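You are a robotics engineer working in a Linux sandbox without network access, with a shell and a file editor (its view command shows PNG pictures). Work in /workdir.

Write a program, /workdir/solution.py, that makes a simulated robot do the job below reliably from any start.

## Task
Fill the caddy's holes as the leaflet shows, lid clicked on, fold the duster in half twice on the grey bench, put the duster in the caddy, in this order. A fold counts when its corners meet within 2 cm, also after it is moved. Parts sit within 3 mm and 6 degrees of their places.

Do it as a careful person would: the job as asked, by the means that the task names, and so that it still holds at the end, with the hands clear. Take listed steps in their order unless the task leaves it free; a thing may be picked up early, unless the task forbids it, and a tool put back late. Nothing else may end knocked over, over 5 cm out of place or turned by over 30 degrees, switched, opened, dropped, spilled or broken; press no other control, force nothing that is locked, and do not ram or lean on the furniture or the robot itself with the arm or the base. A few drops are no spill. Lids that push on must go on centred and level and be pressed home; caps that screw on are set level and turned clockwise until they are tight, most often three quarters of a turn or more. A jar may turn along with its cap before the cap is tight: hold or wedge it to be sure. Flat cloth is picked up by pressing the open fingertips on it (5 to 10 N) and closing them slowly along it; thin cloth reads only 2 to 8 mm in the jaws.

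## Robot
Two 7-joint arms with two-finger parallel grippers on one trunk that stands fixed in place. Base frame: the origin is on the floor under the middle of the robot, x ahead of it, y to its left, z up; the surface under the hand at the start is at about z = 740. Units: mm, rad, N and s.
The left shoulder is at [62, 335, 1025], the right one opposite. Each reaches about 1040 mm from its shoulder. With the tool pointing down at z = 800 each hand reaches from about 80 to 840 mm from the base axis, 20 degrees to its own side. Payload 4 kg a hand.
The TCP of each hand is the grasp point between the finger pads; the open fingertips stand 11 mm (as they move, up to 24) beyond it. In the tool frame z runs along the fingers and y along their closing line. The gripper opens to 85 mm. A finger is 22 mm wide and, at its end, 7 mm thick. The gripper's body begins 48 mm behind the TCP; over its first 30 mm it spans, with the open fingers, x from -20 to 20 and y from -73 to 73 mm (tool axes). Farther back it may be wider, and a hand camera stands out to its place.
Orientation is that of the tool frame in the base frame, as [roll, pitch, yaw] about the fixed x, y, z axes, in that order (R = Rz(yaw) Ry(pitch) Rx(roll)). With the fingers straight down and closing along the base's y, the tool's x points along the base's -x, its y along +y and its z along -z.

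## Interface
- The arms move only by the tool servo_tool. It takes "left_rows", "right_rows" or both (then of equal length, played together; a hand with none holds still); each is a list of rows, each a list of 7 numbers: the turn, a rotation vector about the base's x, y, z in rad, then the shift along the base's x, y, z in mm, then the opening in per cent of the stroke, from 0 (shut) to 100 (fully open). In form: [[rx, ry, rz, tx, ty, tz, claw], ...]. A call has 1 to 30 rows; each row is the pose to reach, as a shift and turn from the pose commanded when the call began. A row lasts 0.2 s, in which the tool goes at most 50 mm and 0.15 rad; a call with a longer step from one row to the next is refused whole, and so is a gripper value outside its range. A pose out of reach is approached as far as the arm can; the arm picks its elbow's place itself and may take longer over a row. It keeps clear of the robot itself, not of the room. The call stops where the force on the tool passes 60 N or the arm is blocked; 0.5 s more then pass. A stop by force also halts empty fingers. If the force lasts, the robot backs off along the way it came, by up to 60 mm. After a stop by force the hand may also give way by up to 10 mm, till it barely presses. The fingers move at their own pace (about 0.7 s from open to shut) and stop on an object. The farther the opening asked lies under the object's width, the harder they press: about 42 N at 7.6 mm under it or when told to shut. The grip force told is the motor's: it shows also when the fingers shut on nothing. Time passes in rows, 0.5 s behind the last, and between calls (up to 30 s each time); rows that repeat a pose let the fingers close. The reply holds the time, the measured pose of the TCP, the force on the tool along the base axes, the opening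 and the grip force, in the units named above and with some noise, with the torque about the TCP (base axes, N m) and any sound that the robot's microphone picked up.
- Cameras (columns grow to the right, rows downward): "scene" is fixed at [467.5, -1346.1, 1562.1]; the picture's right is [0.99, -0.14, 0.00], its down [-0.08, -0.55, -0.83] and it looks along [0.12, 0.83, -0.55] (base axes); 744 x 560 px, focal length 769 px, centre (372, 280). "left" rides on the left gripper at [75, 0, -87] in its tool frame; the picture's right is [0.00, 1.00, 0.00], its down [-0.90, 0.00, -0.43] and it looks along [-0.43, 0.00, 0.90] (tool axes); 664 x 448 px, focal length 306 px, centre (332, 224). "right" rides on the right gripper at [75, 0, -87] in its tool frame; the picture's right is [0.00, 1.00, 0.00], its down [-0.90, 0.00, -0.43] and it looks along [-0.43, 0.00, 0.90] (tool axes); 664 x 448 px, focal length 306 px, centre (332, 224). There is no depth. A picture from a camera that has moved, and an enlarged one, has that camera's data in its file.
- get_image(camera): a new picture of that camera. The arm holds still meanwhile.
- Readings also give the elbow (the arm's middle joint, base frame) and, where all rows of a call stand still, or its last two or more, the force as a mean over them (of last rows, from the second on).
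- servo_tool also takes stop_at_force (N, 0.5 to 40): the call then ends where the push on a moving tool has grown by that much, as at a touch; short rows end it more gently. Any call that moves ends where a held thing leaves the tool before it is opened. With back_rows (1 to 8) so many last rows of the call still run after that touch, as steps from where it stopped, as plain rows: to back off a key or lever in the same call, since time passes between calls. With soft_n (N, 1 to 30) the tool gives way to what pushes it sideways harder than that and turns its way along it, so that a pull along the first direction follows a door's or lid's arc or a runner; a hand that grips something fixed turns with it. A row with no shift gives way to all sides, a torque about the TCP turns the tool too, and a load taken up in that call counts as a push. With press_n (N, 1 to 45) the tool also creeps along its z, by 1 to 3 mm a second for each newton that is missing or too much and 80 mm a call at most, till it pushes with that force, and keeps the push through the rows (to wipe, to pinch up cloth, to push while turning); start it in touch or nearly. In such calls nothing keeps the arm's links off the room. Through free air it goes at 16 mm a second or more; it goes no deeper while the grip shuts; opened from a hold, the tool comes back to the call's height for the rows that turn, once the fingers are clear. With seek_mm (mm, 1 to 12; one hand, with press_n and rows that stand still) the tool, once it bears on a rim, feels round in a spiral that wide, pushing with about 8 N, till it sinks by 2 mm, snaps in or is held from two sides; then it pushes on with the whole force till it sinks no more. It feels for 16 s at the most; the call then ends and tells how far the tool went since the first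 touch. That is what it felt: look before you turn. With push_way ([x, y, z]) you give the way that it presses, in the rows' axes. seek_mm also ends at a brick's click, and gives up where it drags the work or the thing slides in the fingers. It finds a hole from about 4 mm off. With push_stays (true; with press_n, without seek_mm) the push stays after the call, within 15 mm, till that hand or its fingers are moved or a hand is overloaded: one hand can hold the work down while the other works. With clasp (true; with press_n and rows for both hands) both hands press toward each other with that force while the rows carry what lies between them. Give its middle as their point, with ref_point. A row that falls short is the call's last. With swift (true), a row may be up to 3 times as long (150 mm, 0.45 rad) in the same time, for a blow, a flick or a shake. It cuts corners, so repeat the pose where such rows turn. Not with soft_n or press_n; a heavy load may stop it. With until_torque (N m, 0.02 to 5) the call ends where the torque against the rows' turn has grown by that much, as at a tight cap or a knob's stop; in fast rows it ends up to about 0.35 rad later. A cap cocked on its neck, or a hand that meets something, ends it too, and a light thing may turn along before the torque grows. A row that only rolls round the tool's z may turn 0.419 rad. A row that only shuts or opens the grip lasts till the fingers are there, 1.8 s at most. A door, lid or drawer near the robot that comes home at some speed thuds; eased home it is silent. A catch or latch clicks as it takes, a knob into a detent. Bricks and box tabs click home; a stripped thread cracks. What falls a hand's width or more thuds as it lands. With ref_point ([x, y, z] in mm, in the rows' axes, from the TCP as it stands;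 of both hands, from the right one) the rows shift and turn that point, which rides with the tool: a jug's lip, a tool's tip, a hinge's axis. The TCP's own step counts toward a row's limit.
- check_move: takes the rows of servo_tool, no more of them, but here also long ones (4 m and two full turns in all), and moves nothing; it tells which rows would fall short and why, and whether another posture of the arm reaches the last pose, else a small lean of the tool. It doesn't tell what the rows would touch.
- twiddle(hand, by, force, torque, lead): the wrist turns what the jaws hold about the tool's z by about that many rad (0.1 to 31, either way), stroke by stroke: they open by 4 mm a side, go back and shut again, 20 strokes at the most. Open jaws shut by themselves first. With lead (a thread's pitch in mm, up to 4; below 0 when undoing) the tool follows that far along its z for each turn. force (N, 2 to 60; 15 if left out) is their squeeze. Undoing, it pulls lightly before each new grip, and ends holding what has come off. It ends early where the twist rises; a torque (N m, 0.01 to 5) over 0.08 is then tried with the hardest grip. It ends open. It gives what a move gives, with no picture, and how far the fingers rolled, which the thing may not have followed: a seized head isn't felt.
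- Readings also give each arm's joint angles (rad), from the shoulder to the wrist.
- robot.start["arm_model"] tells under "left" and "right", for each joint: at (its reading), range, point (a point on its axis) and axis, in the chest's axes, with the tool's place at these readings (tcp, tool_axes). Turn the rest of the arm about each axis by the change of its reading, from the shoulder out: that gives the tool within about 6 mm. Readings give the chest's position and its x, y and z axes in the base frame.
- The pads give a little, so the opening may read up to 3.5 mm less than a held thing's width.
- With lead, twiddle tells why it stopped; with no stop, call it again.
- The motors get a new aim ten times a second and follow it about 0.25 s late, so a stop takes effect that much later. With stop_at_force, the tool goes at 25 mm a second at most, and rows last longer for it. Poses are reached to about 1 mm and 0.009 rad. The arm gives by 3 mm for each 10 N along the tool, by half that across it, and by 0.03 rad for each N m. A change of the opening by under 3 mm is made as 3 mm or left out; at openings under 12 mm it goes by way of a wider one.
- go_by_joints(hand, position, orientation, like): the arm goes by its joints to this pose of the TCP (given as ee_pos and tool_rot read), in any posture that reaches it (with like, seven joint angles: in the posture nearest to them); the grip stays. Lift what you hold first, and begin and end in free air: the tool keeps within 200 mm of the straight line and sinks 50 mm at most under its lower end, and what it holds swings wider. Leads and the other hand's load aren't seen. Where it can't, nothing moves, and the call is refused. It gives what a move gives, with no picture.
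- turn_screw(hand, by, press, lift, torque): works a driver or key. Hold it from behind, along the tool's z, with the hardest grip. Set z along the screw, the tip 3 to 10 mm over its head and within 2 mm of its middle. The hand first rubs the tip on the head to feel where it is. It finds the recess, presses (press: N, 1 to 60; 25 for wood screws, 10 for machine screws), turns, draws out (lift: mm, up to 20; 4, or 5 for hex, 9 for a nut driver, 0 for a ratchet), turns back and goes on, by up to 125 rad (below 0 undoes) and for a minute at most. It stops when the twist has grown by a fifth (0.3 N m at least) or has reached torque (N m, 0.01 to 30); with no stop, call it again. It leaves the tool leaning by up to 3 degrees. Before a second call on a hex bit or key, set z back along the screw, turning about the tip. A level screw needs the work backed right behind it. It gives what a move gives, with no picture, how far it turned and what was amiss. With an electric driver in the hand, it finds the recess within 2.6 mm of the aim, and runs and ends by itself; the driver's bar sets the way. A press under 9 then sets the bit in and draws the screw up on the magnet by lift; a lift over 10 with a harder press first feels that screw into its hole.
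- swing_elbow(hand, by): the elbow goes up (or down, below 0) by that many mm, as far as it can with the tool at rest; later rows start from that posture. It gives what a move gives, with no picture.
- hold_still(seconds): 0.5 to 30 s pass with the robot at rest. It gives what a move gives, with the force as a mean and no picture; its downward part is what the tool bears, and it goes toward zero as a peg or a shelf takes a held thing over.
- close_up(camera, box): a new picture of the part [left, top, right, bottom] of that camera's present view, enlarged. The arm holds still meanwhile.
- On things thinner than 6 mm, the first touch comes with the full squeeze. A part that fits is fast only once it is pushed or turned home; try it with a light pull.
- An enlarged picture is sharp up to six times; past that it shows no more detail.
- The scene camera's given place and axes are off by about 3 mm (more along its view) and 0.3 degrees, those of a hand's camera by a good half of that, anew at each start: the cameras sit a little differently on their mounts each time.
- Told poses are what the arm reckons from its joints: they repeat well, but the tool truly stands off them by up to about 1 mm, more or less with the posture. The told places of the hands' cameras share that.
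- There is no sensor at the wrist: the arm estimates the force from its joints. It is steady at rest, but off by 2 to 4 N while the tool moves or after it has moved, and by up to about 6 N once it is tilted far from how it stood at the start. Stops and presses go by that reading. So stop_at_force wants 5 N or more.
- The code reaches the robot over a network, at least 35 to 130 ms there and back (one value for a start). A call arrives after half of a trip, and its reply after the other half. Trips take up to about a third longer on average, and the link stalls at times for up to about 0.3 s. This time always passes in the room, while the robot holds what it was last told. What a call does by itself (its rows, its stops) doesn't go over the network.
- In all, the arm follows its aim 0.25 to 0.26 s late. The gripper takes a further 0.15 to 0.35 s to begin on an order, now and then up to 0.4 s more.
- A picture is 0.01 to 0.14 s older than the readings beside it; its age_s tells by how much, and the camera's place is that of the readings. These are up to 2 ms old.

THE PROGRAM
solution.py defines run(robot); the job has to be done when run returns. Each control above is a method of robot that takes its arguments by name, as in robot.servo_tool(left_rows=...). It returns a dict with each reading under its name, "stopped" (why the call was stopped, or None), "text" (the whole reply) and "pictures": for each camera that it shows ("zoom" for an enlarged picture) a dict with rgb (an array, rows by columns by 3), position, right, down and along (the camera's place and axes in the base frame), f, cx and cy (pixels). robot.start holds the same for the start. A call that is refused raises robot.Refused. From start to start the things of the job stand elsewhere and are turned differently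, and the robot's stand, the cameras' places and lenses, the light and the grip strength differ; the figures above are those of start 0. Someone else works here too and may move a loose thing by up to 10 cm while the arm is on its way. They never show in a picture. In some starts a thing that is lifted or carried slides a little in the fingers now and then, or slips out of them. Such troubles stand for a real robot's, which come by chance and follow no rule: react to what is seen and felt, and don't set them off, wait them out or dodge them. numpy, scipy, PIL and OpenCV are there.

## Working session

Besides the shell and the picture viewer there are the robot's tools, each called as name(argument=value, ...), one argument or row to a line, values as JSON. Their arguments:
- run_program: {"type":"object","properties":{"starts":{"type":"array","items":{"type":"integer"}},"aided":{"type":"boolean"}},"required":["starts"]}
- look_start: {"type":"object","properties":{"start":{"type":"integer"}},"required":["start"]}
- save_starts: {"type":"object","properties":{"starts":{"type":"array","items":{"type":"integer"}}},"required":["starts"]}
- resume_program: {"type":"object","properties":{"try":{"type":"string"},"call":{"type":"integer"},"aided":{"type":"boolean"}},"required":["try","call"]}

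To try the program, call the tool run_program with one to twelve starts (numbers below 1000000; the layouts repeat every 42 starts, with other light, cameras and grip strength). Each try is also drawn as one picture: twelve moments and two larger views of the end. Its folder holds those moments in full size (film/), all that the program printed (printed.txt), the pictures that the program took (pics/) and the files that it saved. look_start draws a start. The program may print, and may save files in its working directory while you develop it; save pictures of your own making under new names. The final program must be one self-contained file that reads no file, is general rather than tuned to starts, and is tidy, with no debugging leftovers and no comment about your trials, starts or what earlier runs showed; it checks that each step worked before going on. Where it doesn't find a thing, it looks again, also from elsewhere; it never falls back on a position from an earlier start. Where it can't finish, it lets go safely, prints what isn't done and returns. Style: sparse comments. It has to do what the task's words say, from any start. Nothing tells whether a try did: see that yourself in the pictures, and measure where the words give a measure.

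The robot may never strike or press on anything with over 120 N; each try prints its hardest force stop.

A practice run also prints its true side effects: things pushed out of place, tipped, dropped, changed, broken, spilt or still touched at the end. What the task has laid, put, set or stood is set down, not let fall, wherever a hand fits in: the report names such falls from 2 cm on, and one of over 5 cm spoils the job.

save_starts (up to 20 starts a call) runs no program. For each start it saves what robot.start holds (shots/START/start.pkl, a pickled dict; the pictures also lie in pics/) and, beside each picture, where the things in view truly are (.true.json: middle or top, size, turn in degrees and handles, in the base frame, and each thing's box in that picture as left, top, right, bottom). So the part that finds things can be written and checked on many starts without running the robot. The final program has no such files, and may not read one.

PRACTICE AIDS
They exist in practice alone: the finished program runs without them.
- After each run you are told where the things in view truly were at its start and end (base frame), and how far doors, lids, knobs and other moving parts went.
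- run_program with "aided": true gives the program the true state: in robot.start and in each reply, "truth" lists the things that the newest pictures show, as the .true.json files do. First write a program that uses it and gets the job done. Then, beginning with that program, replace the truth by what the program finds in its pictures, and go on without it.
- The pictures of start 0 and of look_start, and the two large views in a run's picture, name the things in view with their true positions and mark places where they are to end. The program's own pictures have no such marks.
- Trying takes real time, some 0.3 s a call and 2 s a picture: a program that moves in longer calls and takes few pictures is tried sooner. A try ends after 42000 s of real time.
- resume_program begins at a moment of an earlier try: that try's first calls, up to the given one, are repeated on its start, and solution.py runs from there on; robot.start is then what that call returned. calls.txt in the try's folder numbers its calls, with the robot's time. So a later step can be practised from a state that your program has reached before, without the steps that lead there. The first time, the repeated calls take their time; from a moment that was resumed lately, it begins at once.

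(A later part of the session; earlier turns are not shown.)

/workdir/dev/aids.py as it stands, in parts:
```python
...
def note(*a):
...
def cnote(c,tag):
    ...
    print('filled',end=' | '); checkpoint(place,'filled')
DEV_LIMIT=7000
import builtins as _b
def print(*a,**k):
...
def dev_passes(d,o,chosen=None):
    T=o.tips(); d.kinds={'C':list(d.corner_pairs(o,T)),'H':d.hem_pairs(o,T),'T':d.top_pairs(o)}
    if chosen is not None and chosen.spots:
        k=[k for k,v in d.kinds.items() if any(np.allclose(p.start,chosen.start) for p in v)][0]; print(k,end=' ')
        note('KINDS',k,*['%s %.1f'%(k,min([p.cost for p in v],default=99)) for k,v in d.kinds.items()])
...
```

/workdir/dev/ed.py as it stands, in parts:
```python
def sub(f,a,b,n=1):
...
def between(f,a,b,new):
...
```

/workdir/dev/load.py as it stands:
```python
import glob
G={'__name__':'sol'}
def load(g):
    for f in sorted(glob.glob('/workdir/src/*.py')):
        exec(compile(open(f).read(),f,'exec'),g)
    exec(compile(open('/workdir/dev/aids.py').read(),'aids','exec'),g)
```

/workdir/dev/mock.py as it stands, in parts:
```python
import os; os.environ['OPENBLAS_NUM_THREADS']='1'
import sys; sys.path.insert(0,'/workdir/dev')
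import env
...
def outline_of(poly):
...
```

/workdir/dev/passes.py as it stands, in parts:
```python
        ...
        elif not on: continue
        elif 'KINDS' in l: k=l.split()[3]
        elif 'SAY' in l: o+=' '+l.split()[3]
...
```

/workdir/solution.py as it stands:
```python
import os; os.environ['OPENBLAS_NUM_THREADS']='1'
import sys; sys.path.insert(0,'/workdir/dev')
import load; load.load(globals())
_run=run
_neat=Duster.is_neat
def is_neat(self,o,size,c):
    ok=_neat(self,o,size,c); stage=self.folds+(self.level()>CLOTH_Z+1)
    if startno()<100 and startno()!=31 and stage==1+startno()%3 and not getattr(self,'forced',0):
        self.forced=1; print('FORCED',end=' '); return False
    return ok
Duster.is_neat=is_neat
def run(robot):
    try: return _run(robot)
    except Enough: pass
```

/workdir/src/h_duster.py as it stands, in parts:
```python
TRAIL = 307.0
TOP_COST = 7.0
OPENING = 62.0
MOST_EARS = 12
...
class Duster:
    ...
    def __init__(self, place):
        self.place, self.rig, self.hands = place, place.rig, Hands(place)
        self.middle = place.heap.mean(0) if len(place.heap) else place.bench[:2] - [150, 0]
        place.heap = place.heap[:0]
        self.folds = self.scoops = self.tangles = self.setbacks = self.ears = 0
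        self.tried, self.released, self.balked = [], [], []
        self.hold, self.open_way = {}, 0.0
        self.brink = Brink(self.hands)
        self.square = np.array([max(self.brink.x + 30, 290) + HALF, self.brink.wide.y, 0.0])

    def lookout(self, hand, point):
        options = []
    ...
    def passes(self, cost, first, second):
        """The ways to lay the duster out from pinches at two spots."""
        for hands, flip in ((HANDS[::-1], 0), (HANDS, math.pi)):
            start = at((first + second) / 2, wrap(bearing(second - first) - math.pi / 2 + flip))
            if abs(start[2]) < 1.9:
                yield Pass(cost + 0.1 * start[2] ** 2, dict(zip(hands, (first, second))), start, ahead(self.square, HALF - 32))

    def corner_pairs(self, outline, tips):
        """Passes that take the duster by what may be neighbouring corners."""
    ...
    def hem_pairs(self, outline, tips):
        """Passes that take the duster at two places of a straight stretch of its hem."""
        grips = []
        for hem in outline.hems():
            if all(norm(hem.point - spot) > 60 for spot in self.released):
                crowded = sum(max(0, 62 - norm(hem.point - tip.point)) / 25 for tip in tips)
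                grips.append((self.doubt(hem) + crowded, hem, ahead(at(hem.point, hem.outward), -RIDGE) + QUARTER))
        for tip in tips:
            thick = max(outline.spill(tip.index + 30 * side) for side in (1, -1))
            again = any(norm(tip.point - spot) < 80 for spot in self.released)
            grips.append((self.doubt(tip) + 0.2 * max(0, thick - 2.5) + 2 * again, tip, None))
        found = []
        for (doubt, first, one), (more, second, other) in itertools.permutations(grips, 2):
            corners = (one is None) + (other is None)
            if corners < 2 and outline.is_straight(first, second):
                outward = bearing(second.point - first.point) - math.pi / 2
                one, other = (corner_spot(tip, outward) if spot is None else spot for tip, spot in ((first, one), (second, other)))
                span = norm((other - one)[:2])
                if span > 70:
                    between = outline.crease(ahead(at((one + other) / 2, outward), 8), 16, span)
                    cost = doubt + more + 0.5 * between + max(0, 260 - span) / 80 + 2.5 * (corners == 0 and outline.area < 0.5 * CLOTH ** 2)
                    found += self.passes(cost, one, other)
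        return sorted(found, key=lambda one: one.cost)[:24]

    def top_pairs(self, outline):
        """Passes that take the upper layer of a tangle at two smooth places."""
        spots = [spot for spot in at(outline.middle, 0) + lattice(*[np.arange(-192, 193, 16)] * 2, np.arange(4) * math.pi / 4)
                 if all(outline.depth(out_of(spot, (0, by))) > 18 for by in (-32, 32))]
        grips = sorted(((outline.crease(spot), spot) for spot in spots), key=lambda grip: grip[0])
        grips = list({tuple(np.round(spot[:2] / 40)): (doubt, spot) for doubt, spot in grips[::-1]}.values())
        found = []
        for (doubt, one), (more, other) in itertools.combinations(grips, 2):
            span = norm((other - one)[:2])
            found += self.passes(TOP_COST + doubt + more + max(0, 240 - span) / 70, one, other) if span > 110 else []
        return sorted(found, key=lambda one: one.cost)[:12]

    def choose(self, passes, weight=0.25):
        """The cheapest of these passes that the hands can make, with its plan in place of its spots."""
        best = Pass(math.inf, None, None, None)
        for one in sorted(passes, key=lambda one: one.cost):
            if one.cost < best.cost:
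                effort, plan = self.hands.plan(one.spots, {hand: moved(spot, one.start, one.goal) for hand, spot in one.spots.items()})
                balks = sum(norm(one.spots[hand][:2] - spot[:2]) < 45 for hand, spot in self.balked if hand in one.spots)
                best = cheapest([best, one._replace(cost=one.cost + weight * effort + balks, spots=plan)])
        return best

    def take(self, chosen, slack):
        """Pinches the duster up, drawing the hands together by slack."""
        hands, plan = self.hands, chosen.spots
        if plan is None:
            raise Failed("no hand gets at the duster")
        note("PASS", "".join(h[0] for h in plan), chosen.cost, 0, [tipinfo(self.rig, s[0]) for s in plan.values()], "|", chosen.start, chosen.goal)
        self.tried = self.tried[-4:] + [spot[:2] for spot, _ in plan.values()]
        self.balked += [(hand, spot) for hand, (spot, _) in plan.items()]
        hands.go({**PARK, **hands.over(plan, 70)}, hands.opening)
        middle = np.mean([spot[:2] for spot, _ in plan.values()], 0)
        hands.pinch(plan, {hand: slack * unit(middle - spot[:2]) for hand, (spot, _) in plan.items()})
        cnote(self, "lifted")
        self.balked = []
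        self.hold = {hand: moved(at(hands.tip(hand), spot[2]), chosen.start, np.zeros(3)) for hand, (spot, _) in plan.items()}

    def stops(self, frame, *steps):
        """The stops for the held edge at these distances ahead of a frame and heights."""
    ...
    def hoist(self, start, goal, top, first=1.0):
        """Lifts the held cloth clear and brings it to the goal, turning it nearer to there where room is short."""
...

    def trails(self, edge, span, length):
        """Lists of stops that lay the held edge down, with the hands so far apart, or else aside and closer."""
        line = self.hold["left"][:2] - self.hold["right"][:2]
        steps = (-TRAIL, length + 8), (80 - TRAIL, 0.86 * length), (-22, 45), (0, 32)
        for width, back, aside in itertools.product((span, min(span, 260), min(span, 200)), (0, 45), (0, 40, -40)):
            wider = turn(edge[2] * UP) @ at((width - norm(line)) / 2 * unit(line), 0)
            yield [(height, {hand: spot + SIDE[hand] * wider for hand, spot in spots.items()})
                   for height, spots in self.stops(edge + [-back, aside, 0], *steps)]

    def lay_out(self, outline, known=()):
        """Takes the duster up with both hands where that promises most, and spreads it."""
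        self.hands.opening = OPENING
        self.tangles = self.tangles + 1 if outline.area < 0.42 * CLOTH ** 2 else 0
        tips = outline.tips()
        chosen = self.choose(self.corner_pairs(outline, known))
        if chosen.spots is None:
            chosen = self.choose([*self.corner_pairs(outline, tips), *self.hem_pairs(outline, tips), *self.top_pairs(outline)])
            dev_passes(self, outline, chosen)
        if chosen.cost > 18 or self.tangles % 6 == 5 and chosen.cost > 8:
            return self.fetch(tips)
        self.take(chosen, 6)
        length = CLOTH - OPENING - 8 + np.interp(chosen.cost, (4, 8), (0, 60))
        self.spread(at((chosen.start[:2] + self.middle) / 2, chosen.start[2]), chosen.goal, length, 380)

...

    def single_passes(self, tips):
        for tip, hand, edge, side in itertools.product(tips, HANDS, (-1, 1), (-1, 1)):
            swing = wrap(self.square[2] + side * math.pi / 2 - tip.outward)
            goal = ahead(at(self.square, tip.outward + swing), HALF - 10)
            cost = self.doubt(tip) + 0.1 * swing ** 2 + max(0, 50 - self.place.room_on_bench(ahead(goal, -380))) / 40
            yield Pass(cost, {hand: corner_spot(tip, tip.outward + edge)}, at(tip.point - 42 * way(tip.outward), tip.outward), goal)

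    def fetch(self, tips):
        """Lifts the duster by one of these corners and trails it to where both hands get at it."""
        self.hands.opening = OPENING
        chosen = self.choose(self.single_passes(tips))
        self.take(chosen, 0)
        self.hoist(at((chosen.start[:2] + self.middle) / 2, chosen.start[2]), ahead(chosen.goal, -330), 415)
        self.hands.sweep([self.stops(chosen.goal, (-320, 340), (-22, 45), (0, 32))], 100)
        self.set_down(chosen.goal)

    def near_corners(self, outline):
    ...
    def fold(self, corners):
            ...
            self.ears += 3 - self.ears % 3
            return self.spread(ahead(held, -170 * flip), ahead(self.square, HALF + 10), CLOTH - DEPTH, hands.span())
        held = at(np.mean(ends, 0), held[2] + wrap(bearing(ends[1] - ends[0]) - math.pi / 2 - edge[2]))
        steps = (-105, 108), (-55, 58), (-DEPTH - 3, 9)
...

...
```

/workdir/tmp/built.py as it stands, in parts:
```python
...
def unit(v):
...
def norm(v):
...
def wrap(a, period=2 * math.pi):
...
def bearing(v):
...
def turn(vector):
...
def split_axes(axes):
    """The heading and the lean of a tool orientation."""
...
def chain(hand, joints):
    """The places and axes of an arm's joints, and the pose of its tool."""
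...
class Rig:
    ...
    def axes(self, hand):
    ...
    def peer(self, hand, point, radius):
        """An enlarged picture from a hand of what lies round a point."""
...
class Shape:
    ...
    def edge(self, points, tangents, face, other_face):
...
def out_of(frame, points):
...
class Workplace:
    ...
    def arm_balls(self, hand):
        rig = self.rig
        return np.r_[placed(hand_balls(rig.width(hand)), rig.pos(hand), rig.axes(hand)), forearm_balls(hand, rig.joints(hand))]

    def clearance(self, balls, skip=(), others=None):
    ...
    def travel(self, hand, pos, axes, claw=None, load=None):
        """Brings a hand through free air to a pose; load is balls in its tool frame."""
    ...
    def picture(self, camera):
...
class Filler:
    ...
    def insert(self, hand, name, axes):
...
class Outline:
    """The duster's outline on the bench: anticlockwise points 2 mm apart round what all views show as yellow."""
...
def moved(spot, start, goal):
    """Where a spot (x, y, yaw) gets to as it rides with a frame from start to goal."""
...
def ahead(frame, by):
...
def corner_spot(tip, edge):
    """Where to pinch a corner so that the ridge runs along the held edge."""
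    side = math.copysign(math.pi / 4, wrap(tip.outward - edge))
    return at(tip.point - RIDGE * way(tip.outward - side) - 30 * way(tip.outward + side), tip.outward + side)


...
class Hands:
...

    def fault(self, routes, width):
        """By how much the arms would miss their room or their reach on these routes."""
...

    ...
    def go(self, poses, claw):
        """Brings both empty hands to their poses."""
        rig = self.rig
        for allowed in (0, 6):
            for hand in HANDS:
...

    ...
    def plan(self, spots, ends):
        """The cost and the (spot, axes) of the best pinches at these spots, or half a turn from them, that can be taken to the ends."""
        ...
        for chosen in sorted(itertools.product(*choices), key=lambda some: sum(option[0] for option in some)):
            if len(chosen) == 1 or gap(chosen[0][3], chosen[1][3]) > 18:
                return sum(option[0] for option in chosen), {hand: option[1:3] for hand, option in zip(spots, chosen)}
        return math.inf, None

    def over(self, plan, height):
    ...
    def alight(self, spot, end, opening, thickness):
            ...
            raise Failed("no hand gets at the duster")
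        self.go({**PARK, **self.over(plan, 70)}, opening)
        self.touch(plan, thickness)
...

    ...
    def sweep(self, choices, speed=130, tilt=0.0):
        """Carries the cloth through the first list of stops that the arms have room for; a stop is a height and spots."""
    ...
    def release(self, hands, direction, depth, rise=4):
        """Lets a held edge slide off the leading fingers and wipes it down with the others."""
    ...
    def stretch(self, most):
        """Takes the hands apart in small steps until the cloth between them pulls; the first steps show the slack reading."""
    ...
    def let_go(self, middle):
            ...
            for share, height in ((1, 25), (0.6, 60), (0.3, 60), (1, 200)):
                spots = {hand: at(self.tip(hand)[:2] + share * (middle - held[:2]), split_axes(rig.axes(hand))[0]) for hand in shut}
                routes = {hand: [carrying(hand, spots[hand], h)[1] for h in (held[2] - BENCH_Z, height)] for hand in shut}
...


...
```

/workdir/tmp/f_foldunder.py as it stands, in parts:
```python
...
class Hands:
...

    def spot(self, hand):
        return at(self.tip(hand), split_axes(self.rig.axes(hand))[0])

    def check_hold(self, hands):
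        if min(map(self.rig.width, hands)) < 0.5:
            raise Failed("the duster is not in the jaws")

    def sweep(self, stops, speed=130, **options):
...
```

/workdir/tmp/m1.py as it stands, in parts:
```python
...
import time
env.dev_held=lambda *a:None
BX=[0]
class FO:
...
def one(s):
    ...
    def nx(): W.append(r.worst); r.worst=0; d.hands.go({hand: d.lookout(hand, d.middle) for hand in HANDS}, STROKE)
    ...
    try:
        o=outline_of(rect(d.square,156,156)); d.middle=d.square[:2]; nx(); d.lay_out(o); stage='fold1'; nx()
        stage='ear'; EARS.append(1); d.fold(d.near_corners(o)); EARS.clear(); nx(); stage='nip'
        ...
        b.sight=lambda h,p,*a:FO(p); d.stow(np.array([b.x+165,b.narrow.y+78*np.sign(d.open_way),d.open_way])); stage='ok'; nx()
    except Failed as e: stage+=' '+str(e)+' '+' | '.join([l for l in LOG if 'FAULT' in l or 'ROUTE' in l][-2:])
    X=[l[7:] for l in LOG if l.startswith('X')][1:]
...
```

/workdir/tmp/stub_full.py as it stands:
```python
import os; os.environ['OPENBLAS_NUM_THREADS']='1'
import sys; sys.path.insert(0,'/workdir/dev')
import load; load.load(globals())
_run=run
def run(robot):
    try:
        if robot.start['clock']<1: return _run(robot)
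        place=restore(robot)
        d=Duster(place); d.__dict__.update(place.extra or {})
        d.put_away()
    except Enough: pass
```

```bash
cd /workdir && for f in runs/094_*/notes.txt; do awk -v f=$f '/CHECKPOINT filled/{on=1} on&&/held thing left/{print substr(f,15,3), substr($0,1,50), "<=", substr(prev,1,70)} {prev=$0}' $f; done | head -40; cat dev/ed.py
```

```text
100 [156 t261]   >> stopped in row 4 (left hand): the  <= [151 t250] PASS rl 9.45 0 [(2, 50), (0, 43)] | [638.5   7.   -0.2] [62
100 [294 t576]   >> stopped in row 21 (left hand): the <= [291 t565] near 315.98 [302.   37.6] [300.5 -61.2]
100 [322 t638]   >> stopped in row 3 (left hand): the  <= [315 t620] X stow right 0.00 [0.74 0.67] -1.00 0.00 0.00 -0.79
101 [314 t585]   >> stopped in row 3 (right hand): the <= [309 t574] PASS lr 9.04 0 [(2, 54), (1, 19)] | [602.5  55.4  -0.2] [62
101 [337 t637]   >> stopped in row 10 (right hand): th <= [332 t622] PASS lr 5.97 0 [(3, 56), (0, 37)] | [529.7  -5.7   0.1] [62
101 [828 t1661]   >> stopped in row 20 (left hand): th <= [825 t1650] near 315.22 [300.2  58.8] [297.2 -32.7]
104 [335 t660]   >> stopped in row 3 (right hand): the <= [333 t653] lifted [[670, 87, 761], [574, 194, 807], [580, 172, 766], [
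104 [386 t785]   >> stopped in row 4 (left hand): the  <= [385 t784] shut [7.6, 6.5]
104 [582 t1185]   >> stopped in row 4 (right hand): th <= [577 t1174] PASS lr 7.47 0 [(3, 43), (1, 22)] | [621.4 123.9  -0.6] [6
105 [152 t241]   >> stopped in row 4 (right hand): the <= [151 t240] shut [4.1, 5.1]
105 [187 t305]   >> stopped in row 9 (left hand): the  <= [182 t291] PASS lr 14.05 0 [(1, 10), (2, 48)] | [618.9 -16.7  -0.4] [6
105 [388 t736]   >> stopped in row 21 (right hand): th <= [385 t725] near 316.20 [297.2  33.4] [300.2 -62.9]
105 [416 t802]   >> stopped in row 3 (left hand): the  <= [409 t784] X stow right 0.00 [0.2  0.98] -1.00 0.00 0.00 -2.36
108 [170 t300]   >> stopped in row 4 (left hand): the  <= [169 t299] shut [7.1, 7.1]
25/ [230 t413]   >> stopped in row 4 (left hand): the  <= [225 t398] PASS lr 5.05 0 [(1, 51), (2, 51)] | [691.  -41.5   0.4] [72
25/ [279 t527]   >> stopped in row 2 (left hand): the  <= [269 t506] breadth 20.35
25/ [484 t1006]   >> stopped in row 2 (right hand): th <= [479 t995] PASS lr 5.80 0 [(1, 23), (3, 51)] | [679.8  46.3  -0.6] [72
25/ [548 t1160]   >> stopped in row 2 (right hand): th <= [543 t1150] PASS lr 5.72 0 [(1, 31), (2, 80)] | [622.2  71.8  -1.5] [7
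25/ [851 t1851]   >> stopped in row 21 (right hand): t <= [848 t1840] near 415.06 [391.1 124.5] [ 394.  -138.8]
25/ [930 t2018]   >> stopped in row 21 (right hand): t <= [927 t2007] near 414.94 [401.8 139.3] [ 402.7 -141.3]
25/ [953 t2077]   >> stopped in row 3 (right hand): th <= [948 t2063] PASS lr 2.26 0 [(1, 55), (2, 51)] | [515.1 -15.    0. ] [7
25/ [955 t2087]   >> stopped in row 4 (left hand): the <= [954 t2086] shut [7.9, 2.0]
25/ [972 t2117]   >> stopped in row 2 (right hand): th <= [962 t2096] near edge 278.93 2.08 1.76 0.45 (1, 11) (2, 3)
26/ [149 t250]   >> stopped in row 4 (left hand): the  <= [144 t240] PASS rl 11.41 0 [(2, 52), (0, 33)] | [624.2 224.   -0.1] [6
31/ [171 t307]   >> stopped in row 3 (left hand): the  <= [164 t295] FAULT gap 6.54 19 20
31/ [205 t378]   >> stopped in row 2 (right hand): the <= [200 t368] PASS rl 14.92 0 [(1, 51), (3, 43)] | [578.4 123.7   0. ] [5
31/ [206 t381]   >> stopped in row 4 (right hand): the <= [205 t378]   >> stopped in row 2 (right hand): the held thing left the
31/ [272 t530]   >> stopped in row 5 (left hand): the  <= [267 t520] PASS rl 10.36 0 [(0, 73), (3, 42)] | [574.6 100.3   0.2] [5
31/ [628 t1271]   >> stopped in row 3 (right hand): th <= [621 t1253] X stow right 0.00 [-0.24  0.97] -1.00 60.00 0.06 -0.79
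32/ [218 t380]   >> stopped in row 3 (right hand): the <= [213 t370] PASS lr 13.17 0 [(0, 32), (2, 47)] | [545.3 -22.1   0.1] [5
32/ [219 t383]   >> stopped in row 5 (right hand): the <= [218 t380]   >> stopped in row 3 (right hand): the held thing left the
32/ [561 t1080]   >> stopped in row 3 (right hand): th <= [556 t1070] PASS rl 9.62 0 [(3, 46), (1, 31)] | [575.7 -14.5   0.1] [5
32/ [791 t1536]   >> stopped in row 2 (right hand): th <= [786 t1526] PASS lr 4.35 0 [(3, 42), (2, 51)] | [445.9  83.5  -1.6] [5
def sub(f,a,b,n=1):
    import glob
    if len(f)==1: f=glob.glob('/workdir/src/%s_*.py'%f)[0]
    s=open(f).read(); assert a in s,(f,a); open(f,'w').write(s.replace(a,b,n))
def between(f,a,b,new):
    import glob
    if len(f)==1: f=glob.glob('/workdir/src/%s_*.py'%f)[0]
    s=open(f).read(); i=s.index(a); j=s.index(b,i) if b else len(s); open(f,'w').write(s[:i]+new+s[j:])
```

```bash
cd /workdir && rm -rf tmp/src_094 && cp -r src tmp/src_094 && cat > tmp/e1.py <<'EOF'
import sys; sys.path.insert(0,'/workdir/dev')
from ed import *
sub('f','- 30 * way(tip.outward + side)','- 26 * way(tip.outward + side)')
sub('f','''    def fault(self, routes, width):''','''    def spot(self, hand):
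        return at(self.tip(hand), split_axes(self.rig.axes(hand))[0])

    def shut(self):
        return [hand for hand in HANDS if self.rig.claw[hand] == 0]

    def fault(self, routes, width):''')
sub('f','''            if len(chosen) == 1 or gap(chosen[0][3], chosen[1][3]) > 18:
''','''            arms = [option[3] for option in chosen] + [self.place.arm_balls(hand) for hand in self.shut() if hand not in spots]
            if len(arms) == 1 or gap(*arms) > 18:
''')
sub('f','''        rig = self.rig
        shut = [hand for hand in HANDS if rig.claw[hand] == 0]
''','''        rig, shut = self.rig, self.shut()
''')
sub('f','''at(self.tip(hand)[:2] + share * (middle - held[:2]), split_axes(rig.axes(hand))[0])''','''self.spot(hand) + at(share * (middle - held[:2]), 0)''')
sub('f','''        """Brings both empty hands to their poses."""
        rig = self.rig
''','''        """Brings empty hands to their poses; another one parks unless it holds the cloth."""
        rig, keeping = self.rig, [hand for hand in self.shut() if hand not in poses]
        for hand in keeping:
            return self.place.travel(OTHER[hand], *poses[OTHER[hand]], claw)
        poses = {**PARK, **poses}
''')
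sub('f','self.go({**PARK, **self.over(plan, 70)}, opening)','self.go(self.over(plan, 70), opening)')
sub('h','hands.go({**PARK, **hands.over(plan, 70)}, hands.opening)','hands.go(hands.over(plan, 70), hands.opening)')
sub('h','''{hand: moved(at(hands.tip(hand), spot[2]), chosen.start, np.zeros(3)) for hand, (spot, _) in plan.items()}''','''{hand: moved(hands.spot(hand), chosen.start, np.zeros(3)) for hand in hands.shut()}''')
sub('h','TRAIL = 307.0\nTOP_COST = 7.0\n','')
sub('h','''self.brink.wide.y, 0.0])
''','''self.brink.wide.y, 0.0])
        self.far_edge = ahead(self.square, HALF - 32)
''')
sub('h','start, ahead(self.square, HALF - 32))','start, self.far_edge)')
sub('h','if span > 70:','if span > 150:')
between('h','    def top_pairs','    def choose','')
between('h','    def trails','    def single_passes','''    def trails(self, edge, span, *steps):
        """Lists of stops for the held edge with the hands so far apart, or else aside and closer."""
        line = self.hold["left"][:2] - self.hold["right"][:2]
        for width, aside in itertools.product((span, min(span, 260), min(span, 200)), (0, 40, -40)):
            wider = turn(edge[2] * UP) @ at((width - norm(line)) / 2 * unit(line), 0)
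            for farthest in (0, -45):
                yield [(height, {hand: spot + SIDE[hand] * wider for hand, spot in spots.items()})
                       for height, spots in self.stops(edge + [0, aside, 0], *[(min(by, farthest), height) for by, height in steps])]

    def spread(self, start, goal, widest=380):
        """Hangs the held duster, takes up the slack between the hands and trails it over the bench's front edge."""
        hands, span, front = self.hands, self.hands.span(), self.brink.x - 35 - goal[0]
        with contextlib.suppress(Slipped):
            self.hoist(start, ahead(goal, front + 110), 335, 0.6)
            span = hands.stretch(widest)
            note("span", span)
            cnote(self, "hanging")
            hands.sweep(self.trails(goal, span, (front, 330), (front, 140), (front + 170, 70)), 110)
        with contextlib.suppress(Slipped):
            hands.sweep(self.trails(goal, span, (-22, 45), (0, 32)), 100)
        self.middle, self.tried, self.released = self.square[:2], [], []

    def set_down(self, direction, hands):
        ends = [self.hands.tip(hand)[:2] for hand in hands] + list(self.released[:1])
        self.released = np.linspace(ends[0], ends[-1], 11)
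        self.hands.release(hands, direction, 10)

    def regrips(self, outline, hand):
        """Passes in which a hand takes a corner that has trailed freely, while the other hand keeps its hold."""
        kept = self.hands.spot(OTHER[hand])
        for tip in outline.tips():
            line = tip.point - kept[:2]
            spot = corner_spot(tip, bearing(line) + math.copysign(math.pi / 2, wrap(tip.outward - bearing(line))))
            start = at((spot + kept) / 2, wrap(bearing(SIDE[hand] * (spot - kept)) - math.pi / 2))
            if norm(line) > 170 and line[0] < -60 and abs(start[2]) < 1.9:
                cost = tip.doubt + max(260 - norm(line), 2 * (norm(line) - 295), 0) / 50 + max(0, abs(wrap(tip.outward - math.pi)) - 0.8)
                yield Pass(cost, {hand: spot}, start, self.far_edge)

    def lay_out(self, outline, known=()):
        """Spreads the duster from the most promising pinches, and goes on hand over hand until it lies open."""
        hands, tips = self.hands, outline.tips()
        chosen = self.choose(self.corner_pairs(outline, known))
        if chosen.spots is None:
            chosen = self.choose([*self.corner_pairs(outline, tips), *self.hem_pairs(outline, tips)])
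            dev_passes(self, outline, chosen)
        if chosen.cost > 18:
            return self.fetch(tips)
        free = max(HANDS, key=lambda hand: min(tip.doubt + norm(tip.point - chosen.spots[hand][0][:2]) / 20 for tip in tips))
        for more in (True, True, True, False):
            self.take(chosen, 6)
            roll = self.rig.roll(OTHER[free]) - chosen.start[2]
            self.hold[OTHER[free]][2] -= roll - np.clip(roll, -2.3, 2.3)
            self.spread(at((chosen.start[:2] + self.middle) / 2, chosen.start[2]), chosen.goal)
            free = OTHER[free] if self.rig.width(OTHER[free]) < 0.5 else free
            self.set_down(FORWARD, [free])
            hands.go({free: self.lookout(free, self.middle)}, STROKE)
            outline = Outline([self.place.picture(free)], self.middle)
            dev_glance(self, outline, free)
            chosen = self.choose(self.regrips(outline, free))
            if not more or outline.area > 0.6 * CLOTH ** 2 or chosen.cost > 6:
                break
            free, self.middle = OTHER[free], outline.middle
        self.set_down(FORWARD, [OTHER[free]])

''')
sub('h','''        self.hands.opening = OPENING
        chosen = self.choose(self.single_passes(tips))''','''        chosen = self.choose(self.single_passes(tips))''')
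sub('h','''        best = Pass(math.inf, None, None, None)
''','''        best, self.hands.opening = Pass(math.inf, None, None, None), OPENING
''')
sub('h','''        self.set_down(chosen.goal)
''','''        self.middle, self.tried, self.released = self.square[:2], [], []
        self.set_down(way(chosen.goal[2]), self.hold)
''')
sub('h','''            return self.spread(ahead(held, -170 * flip), ahead(self.square, HALF + 10), CLOTH - DEPTH, hands.span())
''','''            self.spread(ahead(held, -170 * flip), ahead(self.square, HALF + 10), hands.span())
            return self.set_down(FORWARD, HANDS)
''')
sub('/workdir/dev/aids.py',",'T':d.top_pairs(o)}","}")
open('/workdir/dev/aids.py','a').write('''def dev_glance(d,o,hand):
    d.rig.peer(hand,at(o.middle,CLOTH_Z),230)
    cnote(d,'LOOK 0 area %.2f GLANCE'%(o.area/CLOTH**2)); print('%.2f'%(o.area/CLOTH**2),end=' ')
''')
sub('/workdir/dev/aids.py','DEV_LIMIT=7000','DEV_LIMIT=2700')
sub('/workdir/dev/passes.py',"        elif 'KINDS'","        elif 'GLANCE' in l: o+=' >'+l.split()[5][1:]\n        elif 'KINDS'")
EOF
python3 tmp/e1.py && cat dev/mock.py && cat dev/env.py | head -40
```

```text
import os; os.environ['OPENBLAS_NUM_THREADS']='1'
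import sys; sys.path.insert(0,'/workdir/dev')
import env
from env import *
LOG=[]
def _note(*a): LOG.append(' '.join('%.2f'%x if isinstance(x,float) else str(x) for x in a))
env.note=_note; env.dev_say=env.dev_passes=env.cnote=env.zoom_scene=env.tipinfo=lambda *a:None
Rig.call=env._call0
class Mock:
    class Refused(Exception): pass
    def __init__(s):
        s.j={h:plain_posture(h,*PARK[h]) for h in HANDS}; s.w={h:85. for h in HANDS}; s.t=0; s.start=s.state(); s.worst=0; s.gap=999
    def state(s):
        d={'stopped':None,'clock':s.t,'text':''}
        for h in HANDS:
            _,_,p,R=chain(h,s.j[h]); d.update({h+'_ee_pos':p,h+'_tool_rot':Rotation.from_matrix(R).as_euler('xyz'),h+'_width':s.w[h],h+'_ft_force':[0,0,0],h+'_joint angles':s.j[h]})
        u=unit(d['right_ee_pos']-d['left_ee_pos']); d['left_ft_force']=3*u; d['right_ft_force']=-3*u
        return d
    def servo_tool(s,**a):
        for h in HANDS:
            if h+'_rows' in a:
                _,_,p,R=chain(h,s.j[h]); rows=np.array(a[h+'_rows']); n=len(rows)
                assert np.linalg.norm(np.diff(np.r_[np.zeros((1,3)),rows[:,3:6]],axis=0),axis=1).max()<=50
                js=rehearse(h,s.j[h],[(p+r[3:6],turn(r[:3])@R) for r in rows]); s.j[h]=js[-1]; s.w[h]=max(2,rows[-1,6]*.85); w,k=max((joint_strain(np.r_[j[:5],max(abs(j[5]),.3),j[6]]),k) for k,j in enumerate(js)); s.worst=max(s.worst,w)
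                mast=min(np.linalg.norm(forearm_balls(h,j)[:,:2],axis=1).min() for j in js); sing=min(abs(j[5]) for j in js)
                if w>1.35 or mast<93 or sing<0.12:
                    import traceback; st=[f'{f.name}:{f.lineno}' for f in traceback.extract_stack() if 'g_brink' in f.filename or 'h_duster' in f.filename][-2:]
                    LOG.append(f'HARD {h[0]} {w:.1f} m{mast:.0f} s{sing:.2f} {k}/{n} {js[k]} '+' '.join(st))
        s.t+=.5+.2*n
        return s.state()
    def swing_elbow(s,hand,by): s.j[hand]=plain_posture(hand,*chain(hand,s.j[hand])[2:]); return s.state()
    def go_by_joints(s,hand,like,**k): s.j[hand]=np.array(like); return s.state()
def outline_of(poly):
    o=Outline.__new__(Outline); P=np.array(list(poly)+[poly[0]],float)[:,:2]
    if cv2.contourArea(P.astype(np.float32),True)<0: P=P[::-1]
    run=np.r_[0,np.cumsum(np.linalg.norm(np.diff(P,axis=0),axis=1))]
    o.points=np.stack([np.interp(np.arange(0,run[-1],2),run,a) for a in P.T],1)
    m=cv2.moments(o.points.astype(np.float32)); o.area=m['m00']; o.middle=np.array([m['m10'],m['m01']])/o.area; o.whole=True
    def tip(i):
        (_,b,_),(_,a,_)=o.arm(i,-4,-44),o.arm(i,4,44); ang=(bearing(b)-bearing(a))%(2*math.pi)
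        return Tip(o.points[i],bearing(-a-b),1+2*abs(ang-math.pi/2),i)
    o.tip=tip; o.spill=lambda i:1; o.crease=lambda *a:.2
    return o
def rect(f,a,b): return out_of(f,[(a,b),(-a,b),(-a,-b),(a,-b)])
def setup(s):
    p=layout(s); p.rig=Rig(Mock()); p.heap=np.array(p.box)[:,:2]; d=Duster(p); p.heap=np.zeros((0,2)); LOG.clear(); p.seek_caddy=p.picture=lambda *a:None; p.find_caddy=lambda v:True; return p,d
import sys,pickle,json,glob,os; sys.path.insert(0,'/workdir/dev')
import load; load.load(globals())
from mont import mont
from PIL import Image
def mkview(d):
    v=View.__new__(View); v.__dict__.update(d); return v
def fileview(png):
    d=json.load(open(png[:-4]+'.json')); d['rgb']=np.array(Image.open(png).convert('RGB')); return View(d)
def true_of(s):
    T={}
    for k in (s%42,s%42+42,s%42+84):
        for f in glob.glob(f'/workdir/shots/{k}/pics/*.true.json'):
            for t in json.load(open(f))['things']: T[t['name']]=t
    return T
def mkview(d,cast=None):
    return View(dict(rgb=d['rgb'],position=d['origin'],right=d['frame'][:,0],down=d['frame'][:,1],along=d['frame'][:,2],f=d['f'],cx=d['centre'][0]+.5,cy=d['centre'][1]+.5),cast)
def draw(im,v,shape,origins,axes,col=(0,255,0),k=1):
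    p,t,seen=shape.outline(v,origins,axes)
    for q in v.project(p[0][seen[0]]):
        if abs(q).max()<5000: cv2.circle(im,tuple(np.round(((q+.5)*k-.5)*16).astype(int).tolist()),16,col,-1,cv2.LINE_AA,4)
    return im
def runviews(run):
    out={}
    with open(f'/workdir/runs/{run}/views.pkl','rb') as f:
        while True:
            try: r=pickle.load(f)
            except EOFError: break
            out[r[0]]=r
    return out
def runfile(run,n):
    fs=sorted(f for f in glob.glob(f'/workdir/runs/{run}/pics/*.png') if not os.path.basename(f).startswith('000_'))
    fs.sort(key=lambda f:int(os.path.basename(f).split('_')[0]))
    ks=sorted(runviews(run)); return fs[len(fs)-len(ks)+ks.index(n)]
def runview(run,n):
    r=runviews(run)[n]; f=runfile(run,n)
    d=json.load(open(f[:-4]+'.json')); d['rgb']=np.array(Image.open(f).convert('RGB')); v=View(d,r[3])
    if r[2]: v.ride(*r[2])
    v.state=r[4]; v.cam=r[1]; v.hand=r[2]
    return v
def sheet(ims,cols,w=500,out='/workdir/tmp/a.png'):
```

```bash
cd /workdir && python3 - <<'EOF'
import sys; sys.path.insert(0,'/workdir/dev')
from ed import *
sub('/workdir/tmp/m1.py',"d.middle=d.square[:2]; nx(); d.lay_out(o);","d.middle=d.square[:2]; nx(); tri=outline_of(out_of(d.far_edge,[(20,220),(-200,0),(20,-220)])); Q=[tri,tri,o]; env.Outline=lambda *a:Q.pop(0); d.hands.stretch=lambda m:(330 if len(Q)>1 else 250); d.lay_out(o); assert not Q,Q;")
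sub('/workdir/tmp/m1.py',"env.dev_held=","env.dev_glance=env.dev_held=")
sub('/workdir/tmp/m1.py',"except Failed as e","except (Failed,AssertionError) as e")
EOF
time python3 tmp/m1.py
```

```text
0 E415 y0 ok w[0.9 1.1 0.9 0.1 0.8 1.2 0.3]
1 E215 y0 ear the arms have no room to carry the duster FAULT gap 4.22 4 18 | FAULT right 60.86 [-2.3 -0.6 -2.3 2.2 -1.3 1. 2.5] 18 19 w[0.2]
2 E465 y0 ok w[1.3 1.1 0.6 0.4 1. 1.1 0.8]
3 E215 y0 ear the arms have no room to carry the duster FAULT left 107.84 [-2.6 -1. -2.5 1.6 -1.3 1.2 2.4] 8 9 | FAULT right 23.16 [-0.4 0.7 -1. 2.2 0.7 0.5 0.5] 0 9 w[0.4]
4 E365 y0 ok w[0.7 0.8 0.7 0. 0.7 1.2 0.7]
5 E315 y0 ok w[0.4 0.6 0.5 0. 1.2 1.2 0.5]
6 E315 y0 ok w[0.4 0.6 0.5 0. 1.2 1.2 0.5]
7 E265 y0 ok w[0.1 0.9 0. 0. 1.1 1.3 0. ]
8 E415 y0 ok w[0.9 1.1 0.9 0.1 0.8 1.2 0.6]
9 E215 y0 ok w[0.1 1. 0. 0. 1. 1.3 0.3]
10 E315 y0 ok w[0.4 0.6 0.5 0. 1.2 1.2 0.5]
11 E415 y0 ok w[1.1 1.2 1. 0.1 0.8 1.2 0.9]
12 E265 y0 ok w[0.1 0.9 0. 0. 1.1 1.3 0.6]
13 E365 y0 ok w[0.7 0.8 0.7 0. 0.7 1.2 0.2]
14 E415 y0 ok w[1.2 0.8 0.7 0. 0.8 1.2 0.3]
15 E465 y0 ok w[1.1 1.3 1.1 0.4 1. 1.1 0.4]
16 E315 y0 ok w[0.4 0.6 0.5 0. 1.2 1.2 0.3]
17 E315 y0 ok w[0.4 0.8 0.6 0. 1.2 1.2 0.9]
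18 E215 y0 ear the arms have no room to carry the duster FAULT left 81.60 [-2.7 -0.9 -2.6 1.6 -1.3 1.1 2.3] 8 9 | FAULT right 105.20 [-0.4 0.7 -1. 2.2 0.6 0.5 0.6] 0 9 w[0.4]
19 E265 y0 ok w[0.1 0.9 0. 0. 1.1 1.3 0.4]
20 E365 y40 ok w[1.1 1. 0.9 0. 1.1 1.2 0.7]
21 E315 y0 ok w[0.4 0.6 0.5 0. 1.2 1.2 0.3]
22 E365 y40 ok w[1.1 1. 0.9 0. 1.1 1.2 0.4]
23 E315 y0 ok w[0.4 0.6 0.5 0. 1.2 1.2 0.9]
24 E365 y100 ok w[1. 0.9 0.7 0. 0.9 1.3 0.5]
25 E415 y0 ok w[0.9 1.1 0.9 0.1 0.8 1.2 0.6]
26 E365 y0 ok w[0.7 1. 0.8 0. 0.7 1.2 0.7]
27 E315 y0 ok w[0.4 0.6 0.5 0. 1.2 1.2 0. ]
28 E365 y0 ok w[0.7 0.8 0.7 0. 0.7 1.2 0.4]
29 E265 y0 ok w[0.1 0.9 0. 0. 1.1 1.3 0.4]
30 E365 y0 ok w[0.7 0.8 0.7 0. 0.7 1.2 0.9]
31 E265 y60 ok w[0.4 0.9 0.4 0.1 1.2 1.3 0. ]
32 E265 y0 ok w[0.1 0.9 0. 0. 1.1 1.3 0.7]
33 E465 y0 ok w[1.3 1.1 0.6 0.4 1. 1.1 0.6]
34 E315 y0 ok w[0.4 0.6 0.2 0. 1.2 1.2 0.5]
35 E415 y0 ok w[0.9 0.8 0.7 0.1 0.8 1.2 0.5]
36 E315 y-60 ok w[0.7 0.8 0.7 0.3 0.7 1.3 0.5]
37 E315 y0 ok w[0.4 0.6 0.5 0. 1.2 1.2 0.5]
38 E315 y0 ok w[0.5 0.7 0.5 0. 1.2 1.2 1. ]
39 E215 y0 ear the arms have no room to carry the duster FAULT left 107.98 [-2.7 -0.9 -2.6 1.6 -1.3 1.1 2.3] 8 9 | FAULT right 77.76 [-0.4 0.7 -1. 2.2 0.6 0.5 0.6] 0 9 w[0.4]
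40 E365 y0 ok w[0.9 1.3 1.1 0. 0.7 1.2 0.4]
41 E365 y0 ok w[0.7 0.8 0.7 0. 0.7 1.2 0.4]
real	1m21.519s
user	2m37.461s
sys	0m0.111s
```

```bash
cd /workdir && python3 - <<'EOF'
import sys; sys.path.insert(0,'/workdir/dev')
from ed import *
sub('h','''            hands.sweep(self.trails(goal, span, (front, 330), (front, 140), (front + 170, 70)), 110)
''','''            hands.sweep(itertools.chain(self.trails(goal, span, (front, 330), (front, 140), (front + 170, 70)),
                                        self.trails(goal, span, (-307, 305), (-227, 250))), 110)
''')
sub('h','ahead(goal, front + 110), 335','ahead(goal, -200), 335')
EOF
python3 tmp/m1.py 1 3 18 39 9 7 31; cp tmp/stub_full.py solution.py
```

```text
1 E215 y0 ok w[0.2 1. 0.1 0. 1. 1.3 0.2]
3 E215 y0 ok w[0.4 0.9 0. 0. 1. 1.3 0.4]
18 E215 y0 ok w[0.4 0.9 0. 0. 1. 1.3 0.2]
39 E215 y0 ok w[0.4 0.9 0. 0. 1. 1.3 0.6]
9 E215 y0 ok w[0.2 1. 0. 0. 1. 1.3 0.3]
7 E265 y0 ok w[0.1 0.9 0. 0. 1.1 1.3 0. ]
31 E265 y60 ok w[0.5 0.9 0.4 0.1 1.2 1.3 0. ]
```

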